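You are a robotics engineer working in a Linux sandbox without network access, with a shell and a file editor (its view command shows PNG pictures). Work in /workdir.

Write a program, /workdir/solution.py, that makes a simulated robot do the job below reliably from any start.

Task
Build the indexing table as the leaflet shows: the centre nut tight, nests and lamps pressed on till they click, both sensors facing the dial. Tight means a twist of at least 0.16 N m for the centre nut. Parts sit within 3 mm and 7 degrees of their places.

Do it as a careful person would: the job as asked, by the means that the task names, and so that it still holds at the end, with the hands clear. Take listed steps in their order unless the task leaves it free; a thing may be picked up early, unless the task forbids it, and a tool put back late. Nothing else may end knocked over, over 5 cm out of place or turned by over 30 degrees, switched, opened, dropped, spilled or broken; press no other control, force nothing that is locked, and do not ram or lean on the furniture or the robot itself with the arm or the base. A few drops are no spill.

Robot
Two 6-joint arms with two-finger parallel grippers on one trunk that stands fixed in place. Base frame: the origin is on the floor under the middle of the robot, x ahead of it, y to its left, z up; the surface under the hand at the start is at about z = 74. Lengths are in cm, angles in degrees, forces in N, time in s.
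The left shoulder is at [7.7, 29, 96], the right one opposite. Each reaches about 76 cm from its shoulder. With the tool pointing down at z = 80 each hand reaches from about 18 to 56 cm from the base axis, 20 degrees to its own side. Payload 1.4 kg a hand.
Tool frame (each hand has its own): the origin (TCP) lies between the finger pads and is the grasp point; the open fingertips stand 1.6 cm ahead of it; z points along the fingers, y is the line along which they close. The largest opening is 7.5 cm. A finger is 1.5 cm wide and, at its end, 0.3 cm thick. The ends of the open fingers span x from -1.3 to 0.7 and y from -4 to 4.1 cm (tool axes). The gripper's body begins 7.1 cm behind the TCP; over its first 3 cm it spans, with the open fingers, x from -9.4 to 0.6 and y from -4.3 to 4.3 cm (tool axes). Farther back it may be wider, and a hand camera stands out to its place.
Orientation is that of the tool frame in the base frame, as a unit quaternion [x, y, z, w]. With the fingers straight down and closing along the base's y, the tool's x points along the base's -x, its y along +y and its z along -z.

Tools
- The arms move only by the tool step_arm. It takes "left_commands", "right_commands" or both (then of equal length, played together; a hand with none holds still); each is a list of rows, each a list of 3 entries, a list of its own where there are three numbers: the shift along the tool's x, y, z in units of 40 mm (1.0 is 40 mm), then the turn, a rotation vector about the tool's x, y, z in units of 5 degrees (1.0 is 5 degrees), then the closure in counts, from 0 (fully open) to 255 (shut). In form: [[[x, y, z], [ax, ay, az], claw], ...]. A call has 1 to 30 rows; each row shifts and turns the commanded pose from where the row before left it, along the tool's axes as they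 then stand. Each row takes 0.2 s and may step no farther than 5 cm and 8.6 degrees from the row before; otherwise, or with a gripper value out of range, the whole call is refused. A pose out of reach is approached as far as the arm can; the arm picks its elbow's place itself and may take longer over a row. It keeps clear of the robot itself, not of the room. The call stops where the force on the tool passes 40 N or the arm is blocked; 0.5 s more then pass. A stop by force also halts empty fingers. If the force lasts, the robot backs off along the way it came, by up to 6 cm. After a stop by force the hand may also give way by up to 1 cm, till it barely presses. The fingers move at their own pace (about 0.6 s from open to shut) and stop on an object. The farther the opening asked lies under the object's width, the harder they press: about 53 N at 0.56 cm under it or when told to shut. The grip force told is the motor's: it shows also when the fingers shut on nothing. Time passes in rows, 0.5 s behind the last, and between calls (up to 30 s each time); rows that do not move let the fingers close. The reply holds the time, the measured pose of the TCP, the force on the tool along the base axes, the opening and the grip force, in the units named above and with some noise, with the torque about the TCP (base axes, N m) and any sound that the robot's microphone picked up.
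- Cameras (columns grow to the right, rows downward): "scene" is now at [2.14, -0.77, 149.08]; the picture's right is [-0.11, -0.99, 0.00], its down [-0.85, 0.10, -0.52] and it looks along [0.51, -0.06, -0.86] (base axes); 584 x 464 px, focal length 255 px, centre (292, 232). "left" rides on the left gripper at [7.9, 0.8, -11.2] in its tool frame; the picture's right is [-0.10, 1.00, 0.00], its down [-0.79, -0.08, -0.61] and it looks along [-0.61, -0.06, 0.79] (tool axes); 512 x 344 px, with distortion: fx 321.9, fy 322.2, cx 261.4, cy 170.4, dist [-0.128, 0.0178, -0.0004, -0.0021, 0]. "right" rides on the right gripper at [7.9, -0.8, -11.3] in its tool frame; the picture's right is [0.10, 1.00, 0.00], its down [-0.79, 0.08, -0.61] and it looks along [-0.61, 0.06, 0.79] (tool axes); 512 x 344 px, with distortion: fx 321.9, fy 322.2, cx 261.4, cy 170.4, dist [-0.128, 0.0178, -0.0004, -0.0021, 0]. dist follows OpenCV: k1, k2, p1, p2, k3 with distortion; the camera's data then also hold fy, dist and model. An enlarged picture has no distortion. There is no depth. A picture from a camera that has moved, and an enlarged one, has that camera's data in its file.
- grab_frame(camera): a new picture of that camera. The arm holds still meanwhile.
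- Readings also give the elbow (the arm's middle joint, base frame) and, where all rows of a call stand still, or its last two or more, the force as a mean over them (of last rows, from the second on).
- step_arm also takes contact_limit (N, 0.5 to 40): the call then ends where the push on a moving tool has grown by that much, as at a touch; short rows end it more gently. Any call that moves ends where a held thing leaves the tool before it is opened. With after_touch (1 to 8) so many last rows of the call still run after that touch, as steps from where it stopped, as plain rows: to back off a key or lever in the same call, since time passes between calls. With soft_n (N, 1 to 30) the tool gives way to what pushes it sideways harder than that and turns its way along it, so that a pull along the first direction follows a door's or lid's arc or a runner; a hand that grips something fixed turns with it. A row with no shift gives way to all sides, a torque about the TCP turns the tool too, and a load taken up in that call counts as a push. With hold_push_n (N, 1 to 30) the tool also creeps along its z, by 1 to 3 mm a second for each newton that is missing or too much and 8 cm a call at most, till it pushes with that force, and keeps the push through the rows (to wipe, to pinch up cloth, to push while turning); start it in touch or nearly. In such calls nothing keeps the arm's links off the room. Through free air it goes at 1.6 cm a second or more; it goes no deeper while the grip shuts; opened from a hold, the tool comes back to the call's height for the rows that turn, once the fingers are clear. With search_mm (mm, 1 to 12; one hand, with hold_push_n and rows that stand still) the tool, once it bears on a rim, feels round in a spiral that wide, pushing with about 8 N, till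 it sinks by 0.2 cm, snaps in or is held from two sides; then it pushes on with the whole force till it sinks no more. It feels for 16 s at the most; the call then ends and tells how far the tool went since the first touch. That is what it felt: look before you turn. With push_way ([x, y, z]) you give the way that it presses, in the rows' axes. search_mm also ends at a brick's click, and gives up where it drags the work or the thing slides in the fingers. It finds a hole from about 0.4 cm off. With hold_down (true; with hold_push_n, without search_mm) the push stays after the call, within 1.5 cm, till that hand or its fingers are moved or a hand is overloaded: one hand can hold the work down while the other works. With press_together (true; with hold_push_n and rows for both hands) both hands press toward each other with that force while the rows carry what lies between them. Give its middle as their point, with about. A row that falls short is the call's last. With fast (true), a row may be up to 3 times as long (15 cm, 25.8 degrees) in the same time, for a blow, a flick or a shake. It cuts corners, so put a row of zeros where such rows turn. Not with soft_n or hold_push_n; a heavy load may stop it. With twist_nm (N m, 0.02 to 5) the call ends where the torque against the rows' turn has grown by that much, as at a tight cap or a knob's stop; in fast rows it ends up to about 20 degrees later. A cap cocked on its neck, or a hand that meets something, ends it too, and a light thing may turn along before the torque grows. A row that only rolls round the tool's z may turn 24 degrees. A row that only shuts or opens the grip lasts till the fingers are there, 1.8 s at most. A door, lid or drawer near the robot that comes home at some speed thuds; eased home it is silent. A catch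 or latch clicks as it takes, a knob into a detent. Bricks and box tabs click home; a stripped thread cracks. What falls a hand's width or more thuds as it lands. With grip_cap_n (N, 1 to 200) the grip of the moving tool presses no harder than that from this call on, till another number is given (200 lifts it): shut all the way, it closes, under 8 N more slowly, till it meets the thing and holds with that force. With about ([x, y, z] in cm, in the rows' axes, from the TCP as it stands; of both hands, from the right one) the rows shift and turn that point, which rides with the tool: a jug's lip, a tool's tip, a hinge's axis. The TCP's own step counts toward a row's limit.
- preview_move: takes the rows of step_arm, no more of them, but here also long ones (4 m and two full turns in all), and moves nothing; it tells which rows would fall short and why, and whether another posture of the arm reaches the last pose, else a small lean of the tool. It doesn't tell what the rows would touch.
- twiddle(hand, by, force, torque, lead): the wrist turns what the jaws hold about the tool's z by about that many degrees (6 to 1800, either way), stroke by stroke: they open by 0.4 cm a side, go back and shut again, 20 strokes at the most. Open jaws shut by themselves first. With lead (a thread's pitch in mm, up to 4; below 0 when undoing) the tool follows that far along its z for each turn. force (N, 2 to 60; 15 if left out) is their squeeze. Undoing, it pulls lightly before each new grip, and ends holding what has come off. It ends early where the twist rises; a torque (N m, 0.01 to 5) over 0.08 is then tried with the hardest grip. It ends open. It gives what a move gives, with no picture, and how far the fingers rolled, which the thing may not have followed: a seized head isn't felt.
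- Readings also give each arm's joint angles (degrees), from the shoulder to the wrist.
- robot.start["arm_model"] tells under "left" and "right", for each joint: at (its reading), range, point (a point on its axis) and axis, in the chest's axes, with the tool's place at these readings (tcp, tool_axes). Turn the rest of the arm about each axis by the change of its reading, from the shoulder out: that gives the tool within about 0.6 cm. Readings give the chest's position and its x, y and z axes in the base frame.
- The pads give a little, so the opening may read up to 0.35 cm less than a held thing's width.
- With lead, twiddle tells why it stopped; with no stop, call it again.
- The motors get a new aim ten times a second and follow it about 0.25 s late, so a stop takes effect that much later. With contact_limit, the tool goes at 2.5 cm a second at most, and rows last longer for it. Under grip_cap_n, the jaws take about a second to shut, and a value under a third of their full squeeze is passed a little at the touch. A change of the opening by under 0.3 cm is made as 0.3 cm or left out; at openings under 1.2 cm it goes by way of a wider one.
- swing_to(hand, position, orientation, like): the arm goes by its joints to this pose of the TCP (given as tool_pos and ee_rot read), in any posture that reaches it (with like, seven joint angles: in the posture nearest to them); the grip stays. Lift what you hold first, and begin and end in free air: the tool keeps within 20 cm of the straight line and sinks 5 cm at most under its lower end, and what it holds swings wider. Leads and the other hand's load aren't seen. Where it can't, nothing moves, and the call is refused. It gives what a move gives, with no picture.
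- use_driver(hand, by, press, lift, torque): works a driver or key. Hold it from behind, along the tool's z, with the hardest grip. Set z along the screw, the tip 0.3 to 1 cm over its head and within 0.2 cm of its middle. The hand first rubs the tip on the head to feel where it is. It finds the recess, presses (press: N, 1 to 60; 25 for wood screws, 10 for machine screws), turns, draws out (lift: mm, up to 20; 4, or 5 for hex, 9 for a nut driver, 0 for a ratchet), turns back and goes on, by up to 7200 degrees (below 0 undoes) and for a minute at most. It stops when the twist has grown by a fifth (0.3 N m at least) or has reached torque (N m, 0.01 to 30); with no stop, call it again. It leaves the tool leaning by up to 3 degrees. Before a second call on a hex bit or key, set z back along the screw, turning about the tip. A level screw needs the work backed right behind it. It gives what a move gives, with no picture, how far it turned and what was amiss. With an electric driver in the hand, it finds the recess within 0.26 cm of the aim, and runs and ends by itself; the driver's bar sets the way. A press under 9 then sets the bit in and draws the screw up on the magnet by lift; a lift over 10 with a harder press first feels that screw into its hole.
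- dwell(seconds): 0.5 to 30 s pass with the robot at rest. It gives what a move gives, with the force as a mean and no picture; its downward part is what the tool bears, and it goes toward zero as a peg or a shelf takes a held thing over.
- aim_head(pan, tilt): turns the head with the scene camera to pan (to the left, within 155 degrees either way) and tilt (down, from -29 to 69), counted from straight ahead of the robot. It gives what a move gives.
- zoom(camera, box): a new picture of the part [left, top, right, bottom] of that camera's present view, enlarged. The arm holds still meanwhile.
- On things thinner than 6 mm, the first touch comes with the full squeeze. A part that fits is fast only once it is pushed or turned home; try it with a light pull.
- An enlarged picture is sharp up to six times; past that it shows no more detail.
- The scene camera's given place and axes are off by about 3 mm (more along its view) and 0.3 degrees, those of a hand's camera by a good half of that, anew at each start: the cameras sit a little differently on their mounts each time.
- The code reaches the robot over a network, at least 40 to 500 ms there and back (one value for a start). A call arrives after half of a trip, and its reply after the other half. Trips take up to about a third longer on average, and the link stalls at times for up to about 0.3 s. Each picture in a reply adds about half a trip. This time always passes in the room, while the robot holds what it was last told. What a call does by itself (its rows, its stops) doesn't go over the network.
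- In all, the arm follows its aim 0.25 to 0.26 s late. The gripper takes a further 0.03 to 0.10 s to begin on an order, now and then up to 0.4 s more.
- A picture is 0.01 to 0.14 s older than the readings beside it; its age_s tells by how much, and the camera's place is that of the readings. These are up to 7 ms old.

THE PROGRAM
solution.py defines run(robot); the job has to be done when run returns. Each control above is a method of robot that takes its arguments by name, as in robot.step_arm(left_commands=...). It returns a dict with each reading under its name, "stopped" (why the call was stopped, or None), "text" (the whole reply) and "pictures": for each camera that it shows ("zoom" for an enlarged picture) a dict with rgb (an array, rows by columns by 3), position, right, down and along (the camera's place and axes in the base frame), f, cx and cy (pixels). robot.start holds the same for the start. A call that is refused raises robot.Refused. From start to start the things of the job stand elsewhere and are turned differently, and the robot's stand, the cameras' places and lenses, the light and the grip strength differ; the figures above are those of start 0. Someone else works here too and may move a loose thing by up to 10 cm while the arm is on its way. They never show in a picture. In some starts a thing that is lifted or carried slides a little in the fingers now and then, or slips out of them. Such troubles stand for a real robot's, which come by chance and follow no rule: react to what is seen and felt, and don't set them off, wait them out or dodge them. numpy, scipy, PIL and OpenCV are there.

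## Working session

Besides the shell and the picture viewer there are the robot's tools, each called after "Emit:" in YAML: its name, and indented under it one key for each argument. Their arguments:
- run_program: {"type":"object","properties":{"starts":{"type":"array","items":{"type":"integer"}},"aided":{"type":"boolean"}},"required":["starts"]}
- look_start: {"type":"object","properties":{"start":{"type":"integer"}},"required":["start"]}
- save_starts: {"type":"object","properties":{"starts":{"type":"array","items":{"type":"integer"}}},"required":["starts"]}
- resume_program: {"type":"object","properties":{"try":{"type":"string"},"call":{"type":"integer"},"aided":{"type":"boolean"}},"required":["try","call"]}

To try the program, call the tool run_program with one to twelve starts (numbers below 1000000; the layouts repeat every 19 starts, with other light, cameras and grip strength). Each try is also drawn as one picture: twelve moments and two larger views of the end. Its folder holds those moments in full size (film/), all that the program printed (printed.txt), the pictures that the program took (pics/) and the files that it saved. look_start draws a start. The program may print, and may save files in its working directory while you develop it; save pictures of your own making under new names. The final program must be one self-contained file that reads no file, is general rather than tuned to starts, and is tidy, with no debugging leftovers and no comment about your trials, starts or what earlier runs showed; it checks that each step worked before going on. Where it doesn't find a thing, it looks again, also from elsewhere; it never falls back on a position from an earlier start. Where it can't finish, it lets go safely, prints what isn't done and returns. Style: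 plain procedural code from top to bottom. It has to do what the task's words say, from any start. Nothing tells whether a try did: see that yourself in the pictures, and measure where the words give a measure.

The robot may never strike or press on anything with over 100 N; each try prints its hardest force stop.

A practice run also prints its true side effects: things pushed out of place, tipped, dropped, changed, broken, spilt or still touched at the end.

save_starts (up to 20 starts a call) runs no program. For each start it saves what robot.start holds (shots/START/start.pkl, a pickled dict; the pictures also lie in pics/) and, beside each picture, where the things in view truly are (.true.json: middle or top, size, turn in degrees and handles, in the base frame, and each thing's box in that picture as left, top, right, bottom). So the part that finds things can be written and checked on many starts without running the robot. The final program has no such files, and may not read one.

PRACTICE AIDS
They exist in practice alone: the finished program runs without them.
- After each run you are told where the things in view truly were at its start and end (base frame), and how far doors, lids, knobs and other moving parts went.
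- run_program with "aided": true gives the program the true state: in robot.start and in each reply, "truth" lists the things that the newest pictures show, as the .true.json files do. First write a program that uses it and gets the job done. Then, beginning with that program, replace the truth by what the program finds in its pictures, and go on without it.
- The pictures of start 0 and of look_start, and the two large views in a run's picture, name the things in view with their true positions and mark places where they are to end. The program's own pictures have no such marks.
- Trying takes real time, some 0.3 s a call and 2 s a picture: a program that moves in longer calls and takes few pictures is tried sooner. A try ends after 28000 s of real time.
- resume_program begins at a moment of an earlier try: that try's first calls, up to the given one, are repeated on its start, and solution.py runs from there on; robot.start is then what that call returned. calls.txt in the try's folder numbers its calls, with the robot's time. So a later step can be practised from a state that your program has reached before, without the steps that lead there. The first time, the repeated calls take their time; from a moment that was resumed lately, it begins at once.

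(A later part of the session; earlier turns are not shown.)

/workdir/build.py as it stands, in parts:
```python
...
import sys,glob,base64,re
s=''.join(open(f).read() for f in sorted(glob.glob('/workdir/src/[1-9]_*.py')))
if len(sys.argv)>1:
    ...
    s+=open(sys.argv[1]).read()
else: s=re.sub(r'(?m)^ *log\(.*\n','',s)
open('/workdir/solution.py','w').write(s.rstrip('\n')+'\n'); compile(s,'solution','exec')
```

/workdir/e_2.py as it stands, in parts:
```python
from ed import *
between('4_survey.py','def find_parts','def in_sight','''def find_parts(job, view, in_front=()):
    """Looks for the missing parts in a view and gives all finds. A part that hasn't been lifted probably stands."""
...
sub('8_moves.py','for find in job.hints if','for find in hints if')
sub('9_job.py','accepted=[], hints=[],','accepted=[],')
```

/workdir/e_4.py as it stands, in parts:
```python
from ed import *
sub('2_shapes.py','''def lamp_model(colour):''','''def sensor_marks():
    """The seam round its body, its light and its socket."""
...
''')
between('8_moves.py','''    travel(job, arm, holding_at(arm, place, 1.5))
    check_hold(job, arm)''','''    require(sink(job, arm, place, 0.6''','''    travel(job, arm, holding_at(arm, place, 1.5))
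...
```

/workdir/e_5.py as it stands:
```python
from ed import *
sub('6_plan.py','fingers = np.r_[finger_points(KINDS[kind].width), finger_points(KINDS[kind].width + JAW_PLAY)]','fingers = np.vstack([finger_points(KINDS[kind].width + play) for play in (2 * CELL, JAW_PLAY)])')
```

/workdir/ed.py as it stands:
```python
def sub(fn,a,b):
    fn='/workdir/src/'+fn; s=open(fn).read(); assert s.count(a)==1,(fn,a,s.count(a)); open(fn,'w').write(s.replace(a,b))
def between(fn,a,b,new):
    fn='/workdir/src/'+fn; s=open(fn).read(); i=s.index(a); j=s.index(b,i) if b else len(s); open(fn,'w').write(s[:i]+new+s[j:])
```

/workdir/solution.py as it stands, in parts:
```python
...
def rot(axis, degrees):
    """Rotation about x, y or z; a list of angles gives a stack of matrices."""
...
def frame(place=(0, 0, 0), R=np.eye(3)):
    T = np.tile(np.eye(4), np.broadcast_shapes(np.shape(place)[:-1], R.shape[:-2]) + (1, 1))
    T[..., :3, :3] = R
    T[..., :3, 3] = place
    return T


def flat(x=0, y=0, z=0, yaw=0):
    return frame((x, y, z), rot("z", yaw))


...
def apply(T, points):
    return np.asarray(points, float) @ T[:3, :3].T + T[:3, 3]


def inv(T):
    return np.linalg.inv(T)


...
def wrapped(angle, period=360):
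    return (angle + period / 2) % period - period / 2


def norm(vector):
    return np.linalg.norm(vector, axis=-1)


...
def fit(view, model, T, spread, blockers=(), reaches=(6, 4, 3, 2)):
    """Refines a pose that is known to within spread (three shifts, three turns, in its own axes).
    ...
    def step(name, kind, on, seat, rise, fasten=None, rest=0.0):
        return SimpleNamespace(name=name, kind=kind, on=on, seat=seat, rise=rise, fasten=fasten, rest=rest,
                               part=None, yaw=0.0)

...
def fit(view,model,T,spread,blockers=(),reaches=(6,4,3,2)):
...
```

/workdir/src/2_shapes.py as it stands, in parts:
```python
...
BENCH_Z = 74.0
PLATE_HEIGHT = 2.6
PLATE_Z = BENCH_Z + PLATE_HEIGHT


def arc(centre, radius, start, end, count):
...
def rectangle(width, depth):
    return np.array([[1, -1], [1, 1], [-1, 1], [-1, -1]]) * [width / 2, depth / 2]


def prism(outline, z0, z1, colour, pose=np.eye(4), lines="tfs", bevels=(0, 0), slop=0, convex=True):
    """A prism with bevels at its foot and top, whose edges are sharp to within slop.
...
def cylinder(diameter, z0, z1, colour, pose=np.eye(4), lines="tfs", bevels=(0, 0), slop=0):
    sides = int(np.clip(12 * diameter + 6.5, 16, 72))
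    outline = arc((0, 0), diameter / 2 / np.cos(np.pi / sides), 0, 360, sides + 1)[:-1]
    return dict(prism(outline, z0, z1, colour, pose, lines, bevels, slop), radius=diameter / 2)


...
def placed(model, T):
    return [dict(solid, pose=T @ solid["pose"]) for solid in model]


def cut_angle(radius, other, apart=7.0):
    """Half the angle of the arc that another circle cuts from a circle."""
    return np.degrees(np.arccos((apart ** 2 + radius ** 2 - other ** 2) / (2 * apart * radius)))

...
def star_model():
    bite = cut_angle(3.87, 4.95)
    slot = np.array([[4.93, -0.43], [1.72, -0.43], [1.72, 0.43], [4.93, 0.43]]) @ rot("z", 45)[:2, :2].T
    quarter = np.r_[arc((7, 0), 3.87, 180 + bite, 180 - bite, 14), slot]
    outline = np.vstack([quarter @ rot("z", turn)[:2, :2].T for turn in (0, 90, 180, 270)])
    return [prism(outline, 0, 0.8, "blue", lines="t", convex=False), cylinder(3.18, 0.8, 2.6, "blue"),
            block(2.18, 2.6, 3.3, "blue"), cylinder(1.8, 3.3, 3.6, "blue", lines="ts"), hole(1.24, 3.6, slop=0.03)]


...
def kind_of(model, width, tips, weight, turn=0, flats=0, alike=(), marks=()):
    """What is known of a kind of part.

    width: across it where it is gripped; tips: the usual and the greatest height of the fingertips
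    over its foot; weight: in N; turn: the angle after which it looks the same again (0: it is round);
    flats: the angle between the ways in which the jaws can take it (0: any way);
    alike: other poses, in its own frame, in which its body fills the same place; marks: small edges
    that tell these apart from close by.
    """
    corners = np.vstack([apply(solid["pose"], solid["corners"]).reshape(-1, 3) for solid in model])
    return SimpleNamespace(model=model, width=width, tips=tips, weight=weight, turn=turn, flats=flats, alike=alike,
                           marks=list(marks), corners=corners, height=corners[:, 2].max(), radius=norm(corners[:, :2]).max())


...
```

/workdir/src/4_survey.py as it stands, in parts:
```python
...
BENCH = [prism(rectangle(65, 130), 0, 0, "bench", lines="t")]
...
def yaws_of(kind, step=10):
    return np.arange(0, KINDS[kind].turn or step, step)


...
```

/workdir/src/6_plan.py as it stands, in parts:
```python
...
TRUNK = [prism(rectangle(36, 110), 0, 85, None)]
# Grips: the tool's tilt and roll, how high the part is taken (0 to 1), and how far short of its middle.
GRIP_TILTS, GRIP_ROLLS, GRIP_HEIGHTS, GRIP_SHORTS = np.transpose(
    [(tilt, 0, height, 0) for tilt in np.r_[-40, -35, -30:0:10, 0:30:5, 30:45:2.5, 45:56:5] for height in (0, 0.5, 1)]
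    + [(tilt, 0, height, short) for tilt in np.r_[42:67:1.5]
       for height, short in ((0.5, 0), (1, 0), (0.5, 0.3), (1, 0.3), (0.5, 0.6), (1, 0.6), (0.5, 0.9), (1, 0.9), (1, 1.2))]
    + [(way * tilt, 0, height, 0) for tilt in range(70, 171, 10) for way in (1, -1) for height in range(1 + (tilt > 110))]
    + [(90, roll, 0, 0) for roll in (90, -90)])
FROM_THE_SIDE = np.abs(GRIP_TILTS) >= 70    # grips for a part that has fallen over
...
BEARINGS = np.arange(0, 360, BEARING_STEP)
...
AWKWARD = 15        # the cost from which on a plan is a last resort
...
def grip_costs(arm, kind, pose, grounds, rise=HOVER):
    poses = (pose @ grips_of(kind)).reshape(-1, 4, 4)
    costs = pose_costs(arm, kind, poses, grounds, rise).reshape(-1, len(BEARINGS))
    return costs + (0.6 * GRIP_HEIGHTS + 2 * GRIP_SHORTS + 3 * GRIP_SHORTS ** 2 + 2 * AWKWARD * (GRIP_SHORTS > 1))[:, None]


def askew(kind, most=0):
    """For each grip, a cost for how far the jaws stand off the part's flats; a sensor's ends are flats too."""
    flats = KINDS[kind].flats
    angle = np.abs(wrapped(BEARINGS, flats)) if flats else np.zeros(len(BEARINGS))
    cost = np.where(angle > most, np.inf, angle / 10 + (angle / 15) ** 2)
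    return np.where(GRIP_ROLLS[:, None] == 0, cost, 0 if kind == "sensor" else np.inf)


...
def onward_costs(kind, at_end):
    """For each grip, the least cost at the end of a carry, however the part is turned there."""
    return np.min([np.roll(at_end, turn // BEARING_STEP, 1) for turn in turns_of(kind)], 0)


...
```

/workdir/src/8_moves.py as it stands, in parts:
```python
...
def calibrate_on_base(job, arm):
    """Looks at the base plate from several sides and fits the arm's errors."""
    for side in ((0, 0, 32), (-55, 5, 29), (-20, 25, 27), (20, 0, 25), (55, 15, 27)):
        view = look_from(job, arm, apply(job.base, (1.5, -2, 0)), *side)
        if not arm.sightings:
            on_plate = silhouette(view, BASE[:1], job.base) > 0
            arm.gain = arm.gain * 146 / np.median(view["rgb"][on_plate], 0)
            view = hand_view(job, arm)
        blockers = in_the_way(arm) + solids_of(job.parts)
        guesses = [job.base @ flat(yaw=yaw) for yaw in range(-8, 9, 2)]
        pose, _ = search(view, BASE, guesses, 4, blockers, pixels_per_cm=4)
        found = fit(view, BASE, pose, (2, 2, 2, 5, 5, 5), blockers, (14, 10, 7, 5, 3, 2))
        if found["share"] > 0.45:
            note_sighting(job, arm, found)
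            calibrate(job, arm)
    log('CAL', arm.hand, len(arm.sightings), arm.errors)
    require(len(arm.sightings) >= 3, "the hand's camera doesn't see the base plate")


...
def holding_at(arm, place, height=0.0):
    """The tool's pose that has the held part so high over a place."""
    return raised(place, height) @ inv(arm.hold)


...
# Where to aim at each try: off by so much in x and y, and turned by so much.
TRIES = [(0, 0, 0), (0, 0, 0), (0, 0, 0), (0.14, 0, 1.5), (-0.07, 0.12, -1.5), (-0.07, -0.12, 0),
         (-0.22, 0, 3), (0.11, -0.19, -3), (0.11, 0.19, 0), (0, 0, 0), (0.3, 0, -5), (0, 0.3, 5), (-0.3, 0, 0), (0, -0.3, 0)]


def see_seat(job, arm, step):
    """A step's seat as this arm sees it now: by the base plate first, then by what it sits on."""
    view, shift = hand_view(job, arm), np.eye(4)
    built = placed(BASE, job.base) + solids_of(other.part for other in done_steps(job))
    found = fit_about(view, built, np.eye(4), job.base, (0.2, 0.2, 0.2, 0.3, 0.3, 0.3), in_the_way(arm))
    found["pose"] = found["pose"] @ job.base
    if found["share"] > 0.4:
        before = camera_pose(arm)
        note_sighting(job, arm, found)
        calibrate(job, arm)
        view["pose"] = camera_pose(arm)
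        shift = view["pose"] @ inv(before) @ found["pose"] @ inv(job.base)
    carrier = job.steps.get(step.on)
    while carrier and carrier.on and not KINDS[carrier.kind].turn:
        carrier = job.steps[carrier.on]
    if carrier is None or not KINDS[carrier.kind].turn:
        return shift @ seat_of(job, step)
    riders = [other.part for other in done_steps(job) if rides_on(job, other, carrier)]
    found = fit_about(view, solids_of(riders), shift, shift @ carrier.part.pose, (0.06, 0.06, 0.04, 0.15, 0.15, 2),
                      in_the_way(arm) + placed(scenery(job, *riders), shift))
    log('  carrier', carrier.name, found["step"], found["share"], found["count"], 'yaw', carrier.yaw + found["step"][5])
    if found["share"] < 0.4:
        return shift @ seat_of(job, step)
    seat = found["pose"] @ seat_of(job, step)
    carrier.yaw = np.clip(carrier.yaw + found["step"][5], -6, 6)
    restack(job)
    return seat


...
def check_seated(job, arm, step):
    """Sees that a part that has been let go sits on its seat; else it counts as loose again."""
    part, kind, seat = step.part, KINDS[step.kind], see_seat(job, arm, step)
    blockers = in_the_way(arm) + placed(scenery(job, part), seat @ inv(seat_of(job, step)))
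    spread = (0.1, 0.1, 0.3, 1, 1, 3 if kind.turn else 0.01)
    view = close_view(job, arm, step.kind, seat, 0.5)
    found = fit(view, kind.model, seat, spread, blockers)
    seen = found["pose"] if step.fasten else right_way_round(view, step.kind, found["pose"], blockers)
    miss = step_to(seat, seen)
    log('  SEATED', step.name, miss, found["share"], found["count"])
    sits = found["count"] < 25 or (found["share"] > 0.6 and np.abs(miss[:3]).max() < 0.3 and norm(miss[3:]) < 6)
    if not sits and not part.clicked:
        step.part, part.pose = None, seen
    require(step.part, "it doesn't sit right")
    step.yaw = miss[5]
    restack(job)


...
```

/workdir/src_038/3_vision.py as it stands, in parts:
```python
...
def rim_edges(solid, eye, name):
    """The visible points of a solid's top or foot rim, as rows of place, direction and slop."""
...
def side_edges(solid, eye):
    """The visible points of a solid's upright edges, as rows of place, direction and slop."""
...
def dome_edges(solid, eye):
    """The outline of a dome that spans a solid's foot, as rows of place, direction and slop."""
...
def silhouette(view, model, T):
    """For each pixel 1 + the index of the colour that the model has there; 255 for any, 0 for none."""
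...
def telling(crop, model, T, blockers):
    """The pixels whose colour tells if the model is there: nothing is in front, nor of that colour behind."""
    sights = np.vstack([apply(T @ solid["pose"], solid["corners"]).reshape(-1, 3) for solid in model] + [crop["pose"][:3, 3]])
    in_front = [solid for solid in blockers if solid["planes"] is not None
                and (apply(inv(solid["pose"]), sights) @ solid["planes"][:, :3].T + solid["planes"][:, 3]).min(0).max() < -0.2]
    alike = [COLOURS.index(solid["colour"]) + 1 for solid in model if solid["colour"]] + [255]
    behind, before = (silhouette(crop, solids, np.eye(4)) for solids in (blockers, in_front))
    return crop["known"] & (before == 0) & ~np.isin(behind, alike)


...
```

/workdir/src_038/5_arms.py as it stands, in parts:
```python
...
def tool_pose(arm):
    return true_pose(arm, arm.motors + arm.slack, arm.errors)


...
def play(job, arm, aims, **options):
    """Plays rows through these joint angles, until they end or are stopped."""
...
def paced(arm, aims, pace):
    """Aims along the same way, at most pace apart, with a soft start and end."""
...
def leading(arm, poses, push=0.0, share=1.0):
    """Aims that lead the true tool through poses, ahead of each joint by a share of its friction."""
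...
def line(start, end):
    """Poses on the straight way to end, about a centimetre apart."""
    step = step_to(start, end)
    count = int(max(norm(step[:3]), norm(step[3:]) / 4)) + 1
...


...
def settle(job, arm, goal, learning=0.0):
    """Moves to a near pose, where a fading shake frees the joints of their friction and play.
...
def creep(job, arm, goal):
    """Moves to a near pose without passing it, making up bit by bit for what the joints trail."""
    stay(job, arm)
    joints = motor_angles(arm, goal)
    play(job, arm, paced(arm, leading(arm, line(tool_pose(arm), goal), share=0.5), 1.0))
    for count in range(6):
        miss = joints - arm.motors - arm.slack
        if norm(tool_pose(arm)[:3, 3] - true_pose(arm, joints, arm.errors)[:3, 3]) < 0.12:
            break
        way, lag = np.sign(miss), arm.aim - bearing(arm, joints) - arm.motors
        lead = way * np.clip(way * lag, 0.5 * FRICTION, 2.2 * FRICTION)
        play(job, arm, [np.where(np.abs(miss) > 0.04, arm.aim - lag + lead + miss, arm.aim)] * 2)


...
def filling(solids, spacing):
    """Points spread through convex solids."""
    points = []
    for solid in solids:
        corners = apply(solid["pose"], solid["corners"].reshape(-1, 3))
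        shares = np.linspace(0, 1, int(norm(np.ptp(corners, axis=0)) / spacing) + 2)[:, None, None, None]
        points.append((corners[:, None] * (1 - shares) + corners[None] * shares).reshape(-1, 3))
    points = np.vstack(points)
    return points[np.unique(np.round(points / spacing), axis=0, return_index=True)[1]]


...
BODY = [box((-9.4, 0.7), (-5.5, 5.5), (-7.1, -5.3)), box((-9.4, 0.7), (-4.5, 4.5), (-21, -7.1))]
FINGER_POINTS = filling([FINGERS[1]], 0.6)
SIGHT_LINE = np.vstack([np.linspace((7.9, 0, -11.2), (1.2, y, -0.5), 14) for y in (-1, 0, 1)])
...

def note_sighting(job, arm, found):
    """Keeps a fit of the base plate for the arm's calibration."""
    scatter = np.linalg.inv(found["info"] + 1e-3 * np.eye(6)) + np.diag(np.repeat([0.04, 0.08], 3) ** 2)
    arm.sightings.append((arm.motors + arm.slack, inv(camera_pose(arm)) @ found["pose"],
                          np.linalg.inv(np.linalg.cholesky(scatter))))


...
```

```bash
cd /workdir && python3 - <<'E'
from ed import *
sub('8_moves.py','found = fit(view, kind.model, seat, spread, blockers)\n','found = fit(view, kind.model, seat, spread, blockers, (12, 8, 5, 3, 2))\n')
E
python3 build.py; wc -l solution.py; awk 'length>120{print FILENAME":"NR": "length": "$0}' solution.py | cut -c1-175; grep -nE "log\(|shot\(|traceback|sought|keep_survey" solution.py; python3 -m pyflakes solution.py 2>&1 | head
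```

```text
1988 solution.py
solution.py:189: 122:     pegs = [cylinder(1.34, 0.6, 1.2, "grey", flat(yaw=turn) @ flat(5.35), bevels=(0, 0.05)) for turn in range(0, 360, 90)]
solution.py:200: 125:     faces = [(2.8, flat(z=6.2))] + [(6.2, flat(yaw=turn) @ frame((1.4, 0, 3.1), rot("y", 90))) for turn in range(0, 360, 90)]
solution.py:241: 125:                            marks=list(marks), corners=corners, height=corners[:, 2].max(), radius=norm(corners[:, :2]).max())
solution.py:342: 125:             rows = rim_edges(solid, local, name) if name in "Ttf" else {"s": side_edges, "d": dome_edges}[name](solid, local)
solution.py:480: 121:     for corners, solid in sorted(shapes, key=lambda shape: -norm(shape[0].reshape(-1, 3).mean(0) - view["pose"][:3, 3])):
solution.py:521: 126:     sights = np.vstack([apply(T @ solid["pose"], solid["corners"]).reshape(-1, 3) for solid in model] + [crop["pose"][:3, 3]])
solution.py:523: 127:                 and (apply(inv(solid["pose"]), sights) @ solid["planes"][:, :3].T + solid["planes"][:, 3]).min(0).max() < -0.2]
solution.py:610: 122:     free = (silhouette(view, BENCH, job.bench) > 0) & (cv2.dilate(known.astype(np.uint8), np.ones((7, 7), np.uint8)) == 0)
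solution.py:632: 129:     ways = [rot("z", bearing) @ rot("y", lean) @ rot("z", yaw - bearing) for bearing, lean in leans for yaw in yaws_of(kind, 15)]
solution.py:975: 123:     play(job, arm, np.r_[paced(arm, leading(arm, line(tool_pose(arm), goal)), 1.5), joints + bearing(arm, joints) + shake])
solution.py:1110: 123:        for height, short in ((0.5, 0), (1, 0), (0.5, 0.3), (1, 0.3), (0.5, 0.6), (1, 0.6), (0.5, 0.9), (1, 0.9), (1, 1.2))]
solution.py:1111: 122:     + [(way * tilt, 0, height, 0) for tilt in range(70, 171, 10) for way in (1, -1) for height in range(1 + (tilt > 110))]
solution.py:1133: 128:     return TRUNK + [prism(rectangle(2, 43), 0, min(3.4 * (i + 1), 27), None, job.leaflet @ flat(2 * i + 0.7)) for i in range(9)]
solution.py:1227: 123:     return costs + (0.6 * GRIP_HEIGHTS + 2 * GRIP_SHORTS + 3 * GRIP_SHORTS ** 2 + 2 * AWKWARD * (GRIP_SHORTS > 1))[:, None]
solution.py:1240: 126:     return sum((np.abs(GRIP_TILTS - GRIP_TILTS[row]) < 8)[:, None] + 1.0 * (np.abs(wrapped(BEARINGS - BEARINGS[column])) < 20)
solution.py:1293: 121:         costs[hand] = onward_costs(step.kind, cost) + np.where((GRIP_SHORTS > 0) | FROM_THE_SIDE, np.inf, lever)[:, None]
solution.py:1653: 125:          (-0.22, 0, 3), (0.11, -0.19, -3), (0.11, 0.19, 0), (0, 0, 0), (0.3, 0, -5), (0, 0.3, 5), (-0.3, 0, 0), (0, -0.3, 0)]
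solution.py:1701: 122:     poses = [holding_at(arm, place @ flat(yaw=yaw), height - 0.3) for yaw in (1.5, 3, 4.5, 1.5, -1.5, -3, -4.5, -2, 1, 0)]
solution.py:1731: 122:             settle(job, arm, holding_at(arm, seat @ turn, min(step.rise, height + 1) + 1.0), learning=0 if count else 0.3)
solution.py:1912: 133:         costs.append(min((grip_costs(arm, part.kind, part.pose, grounds) + askew(part.kind, 30)).min() for arm in job.arms.values()))
python3.13: No module named pyflakes
```

```bash
cd /workdir && cp -r src src_039 && python3 - <<'E'
from ed import *
sub('2_shapes.py','''    pegs = [cylinder(1.34, 0.6, 1.2, "grey", flat(yaw=turn) @ flat(5.35), bevels=(0, 0.05)) for turn in range(0, 360, 90)]
''','''    pegs = [cylinder(1.34, 0.6, 1.2, "grey", flat(yaw=turn) @ flat(5.35), bevels=(0, 0.05)) for turn in QUARTERS]
''')
sub('2_shapes.py','''    faces = [(2.8, flat(z=6.2))] + [(6.2, flat(yaw=turn) @ frame((1.4, 0, 3.1), rot("y", 90))) for turn in range(0, 360, 90)]
    mirrors = [dict(prism(rectangle(length, 2.8), 0, 0, "grey", pose, ""), mirror=True) for length, pose in faces]
''','''    sides = [(6.2, flat(yaw=turn) @ frame((1.4, 0, 3.1), rot("y", 90))) for turn in QUARTERS]
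    mirrors = [dict(prism(rectangle(length, 2.8), 0, 0, "grey", pose, ""), mirror=True)
               for length, pose in [(2.8, flat(z=6.2)), *sides]]
''')
sub('2_shapes.py','for turn in (0, 90, 180, 270)])','for turn in QUARTERS])')
sub('2_shapes.py','PLATE_Z = BENCH_Z + PLATE_HEIGHT\n','PLATE_Z = BENCH_Z + PLATE_HEIGHT\nQUARTERS = (0, 90, 180, 270)\n')
sub('2_shapes.py','''    return [dict(solid, pose=T @ solid["pose"]) for solid in model]
''','''    return [dict(solid, pose=T @ solid["pose"]) for solid in model]


def corners_of(model):
    return np.vstack([apply(solid["pose"], solid["corners"]).reshape(-1, 3) for solid in model])
''')
sub('2_shapes.py','''    corners = np.vstack([apply(solid["pose"], solid["corners"]).reshape(-1, 3) for solid in model])
    return SimpleNamespace(model=model, width=width, tips=tips, weight=weight, turn=turn, flats=flats, alike=alike,
                           marks=list(marks), corners=corners, height=corners[:, 2].max(), radius=norm(corners[:, :2]).max())
''','''    corners = corners_of(model)
    return SimpleNamespace(model=model, width=width, tips=tips, weight=weight, turn=turn, flats=flats,
                           alike=alike, marks=list(marks), corners=corners, height=corners[:, 2].max(),
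                           radius=norm(corners[:, :2]).max())
''')
sub('3_vision.py','''            rows = rim_edges(solid, local, name) if name in "Ttf" else {"s": side_edges, "d": dome_edges}[name](solid, local)
''','''            if name in "Ttf":
                rows = rim_edges(solid, local, name)
            else:
                rows = side_edges(solid, local) if name == "s" else dome_edges(solid, local)
''')
sub('3_vision.py','''    for corners, solid in sorted(shapes, key=lambda shape: -norm(shape[0].reshape(-1, 3).mean(0) - view["pose"][:3, 3])):
''','''    shapes.sort(key=lambda shape: -norm(shape[0].reshape(-1, 3).mean(0) - view["pose"][:3, 3]))
    for corners, solid in shapes:
''')
sub('3_vision.py','''    corners = np.vstack([apply(solid["pose"], solid["corners"]).reshape(-1, 3) for solid in model])
''','''    corners = corners_of(model)
''')
between('3_vision.py','    sights = np.vstack(','    alike = [','''    sights = np.vstack([apply(T, corners_of(model)), crop["pose"][:3, 3]])
    sights = np.c_[sights, np.ones(len(sights))].T
    in_front = [solid for solid in blockers if solid["planes"] is not None
                and (solid["planes"] @ inv(solid["pose"]) @ sights).min(1).max() < -0.2]
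''')
sub('4_survey.py','''    free = (silhouette(view, BENCH, job.bench) > 0) & (cv2.dilate(known.astype(np.uint8), np.ones((7, 7), np.uint8)) == 0)
''','''    known = cv2.dilate(known.astype(np.uint8), np.ones((7, 7), np.uint8))
    free = (silhouette(view, BENCH, job.bench) > 0) & (known == 0)
''')
sub('4_survey.py','''    ways = [rot("z", bearing) @ rot("y", lean) @ rot("z", yaw - bearing) for bearing, lean in leans for yaw in yaws_of(kind, 15)]
''','''    ways = [rot("z", bearing) @ rot("y", lean) @ rot("z", yaw - bearing)
            for bearing, lean in leans for yaw in yaws_of(kind, 15)]
''')
sub('5_arms.py','''    play(job, arm, np.r_[paced(arm, leading(arm, line(tool_pose(arm), goal)), 1.5), joints + bearing(arm, joints) + shake])
''','''    going = paced(arm, leading(arm, line(tool_pose(arm), goal)), 1.5)
    play(job, arm, np.r_[going, joints + bearing(arm, joints) + shake])
''')
sub('5_arms.py','''        corners = apply(solid["pose"], solid["corners"].reshape(-1, 3))
''','''        corners = corners_of([solid])
''')
between('6_plan.py','''    + [(tilt, 0, height, short) for tilt in np.r_[42:67:1.5]''','    + [(90, roll','''    + [(tilt, 0, height, short) for tilt in np.r_[42:67:1.5] for short in (0, 0.3, 0.6, 0.9, 1.2)
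       for height in (0.5, 1) if height == 1 or short < 1]
    + [(way * tilt, 0, height, 0) for tilt in range(70, 171, 10) for way in (1, -1)
       for height in (0, 1) if height == 0 or tilt > 110]
''')
sub('6_plan.py','''    return TRUNK + [prism(rectangle(2, 43), 0, min(3.4 * (i + 1), 27), None, job.leaflet @ flat(2 * i + 0.7)) for i in range(9)]
''','''    return TRUNK + [prism(rectangle(2, 43), 0, min(3.4 * (stair + 1), 27), None, job.leaflet @ flat(2 * stair + 0.7))
                    for stair in range(9)]
''')
sub('6_plan.py','''    return costs + (0.6 * GRIP_HEIGHTS + 2 * GRIP_SHORTS + 3 * GRIP_SHORTS ** 2 + 2 * AWKWARD * (GRIP_SHORTS > 1))[:, None]
''','''    shallow = 0.6 * GRIP_HEIGHTS + 2 * GRIP_SHORTS + 3 * GRIP_SHORTS ** 2 + 2 * AWKWARD * (GRIP_SHORTS > 1)
    return costs + shallow[:, None]
''')
sub('6_plan.py','''    return sum((np.abs(GRIP_TILTS - GRIP_TILTS[row]) < 8)[:, None] + 1.0 * (np.abs(wrapped(BEARINGS - BEARINGS[column])) < 20)
''','''    return sum(1.0 * (np.abs(GRIP_TILTS - GRIP_TILTS[row]) < 8)[:, None]
               + 1.0 * (np.abs(wrapped(BEARINGS - BEARINGS[column])) < 20)
''')
sub('6_plan.py','''        costs[hand] = onward_costs(step.kind, cost) + np.where((GRIP_SHORTS > 0) | FROM_THE_SIDE, np.inf, lever)[:, None]
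''','''        lever[(GRIP_SHORTS > 0) | FROM_THE_SIDE] = np.inf
        costs[hand] = onward_costs(step.kind, cost) + lever[:, None]
''')
between('8_moves.py','TRIES = [','\n\n\ndef see_seat','''TRIES = [(0, 0, 0), (0, 0, 0), (0, 0, 0), (0.14, 0, 1.5), (-0.07, 0.12, -1.5), (-0.07, -0.12, 0),
         (-0.22, 0, 3), (0.11, -0.19, -3), (0.11, 0.19, 0), (0, 0, 0), (0.3, 0, -5), (0, 0.3, 5),
         (-0.3, 0, 0), (0, -0.3, 0)]''')
sub('8_moves.py','''    poses = [holding_at(arm, place @ flat(yaw=yaw), height - 0.3) for yaw in (1.5, 3, 4.5, 1.5, -1.5, -3, -4.5, -2, 1, 0)]
    play(job, arm, leading(arm, poses, 3.5))
''','''    yaws = (1.5, 3, 4.5, 1.5, -1.5, -3, -4.5, -2, 1, 0)
    play(job, arm, leading(arm, [holding_at(arm, place @ flat(yaw=yaw), height - 0.3) for yaw in yaws], 3.5))
''')
sub('8_moves.py','''            settle(job, arm, holding_at(arm, seat @ turn, min(step.rise, height + 1) + 1.0), learning=0 if count else 0.3)
''','''            hover = holding_at(arm, seat @ turn, min(step.rise, height + 1) + 1.0)
            settle(job, arm, hover, learning=0 if count else 0.3)
''')
sub('9_job.py','''        costs.append(min((grip_costs(arm, part.kind, part.pose, grounds) + askew(part.kind, 30)).min() for arm in job.arms.values()))
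''','''        costs.append(min((grip_costs(arm, part.kind, part.pose, grounds) + askew(part.kind, 30)).min()
                         for arm in job.arms.values()))
''')
E
python3 build.py; awk 'length>120{print FILENAME":"NR": "length": "$0}' solution.py | cut -c1-175
cat > t58.py <<'E'
import glob,re,numpy as np
def load(d):
    s=''.join(open(f).read() for f in sorted(glob.glob(d+'/[1-9]_*.py'))); s=re.sub(r'(?m)^ *log\(.*\n','',s); g={}; exec(s,g); return g
a,b=load('src_039'),load('src')
for k in ('GRIP_TILTS','GRIP_ROLLS','GRIP_HEIGHTS','GRIP_SHORTS','FINGER_POINTS'): print(k,np.allclose(a[k],b[k]))
for k in a['KINDS']: assert np.allclose(a['KINDS'][k].corners,b['KINDS'][k].corners)
import ast
t=ast.parse(open('solution.py').read())
names=[n.id for n in ast.walk(t) if isinstance(n,ast.Name) and isinstance(n.ctx,ast.Load)]
for n in t.body:
    if isinstance(n,ast.FunctionDef):
        if n.name not in names: print('unused fn',n.name)
        loads={x.id for x in ast.walk(n) if isinstance(x,ast.Name) and isinstance(x.ctx,ast.Load)}
        for x in ast.walk(n):
            if isinstance(x,ast.Name) and isinstance(x.ctx,ast.Store) and x.id not in loads and x.id!='_': print('unused var',n.name,x.id)
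            if isinstance(x,ast.arg) and x.arg not in loads: print('unused arg',n.name,x.arg)
    if isinstance(n,ast.Assign):
        for x in ast.walk(n.targets[0]):
            if isinstance(x,ast.Name) and x.id not in names: print('unused const',x.id)
E
python3 t58.py; python3 t51.py 039_start123:1047 2>&1 | tail -4 | cut -c1-250
```

```text
GRIP_TILTS True
GRIP_ROLLS True
GRIP_HEIGHTS True
GRIP_SHORTS True
FINGER_POINTS True
unused var creep count
unused arg note_sighting job
unused fn run
    ~~~~~~~^^^^^^^^^^^^^^^^^^^^^^^^^^^^^^^^^^^^^^^^^^^^^^
  File "/workdir/src/1_geometry.py", line 26, in require
    raise RuntimeError(trouble)
RuntimeError: no hand gets at it
```

```bash
cd /workdir && python3 - <<'E'
from ed import *
sub('5_arms.py','    for count in range(6):\n        miss = joints','    for _ in range(6):\n        miss = joints')
sub('5_arms.py','def note_sighting(job, arm, found):','def note_sighting(arm, found):')
s=open('/workdir/src/8_moves.py').read().replace('note_sighting(job, arm, found)','note_sighting(arm, found)'); open('/workdir/src/8_moves.py','w').write(s)
E
grep -n "note_sighting" src/*.py devhooks.py; sed -n '/^def creep/,/^def lower/p' src/5_arms.py | grep -c count; python3 build.py; python3 t58.py | tail -2; rm -rf runs/036_start*/f runs/037_start*/f runs/035_start*/f; df -h . | tail -1; cp -r src src_040
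```

```text
src/5_arms.py:318:def note_sighting(arm, found):
src/8_moves.py:62:            note_sighting(arm, found)
src/8_moves.py:269:        note_sighting(arm, found)
0
FINGER_POINTS True
unused fn run
/dev/vda        252G   16G   66G  20% /
```

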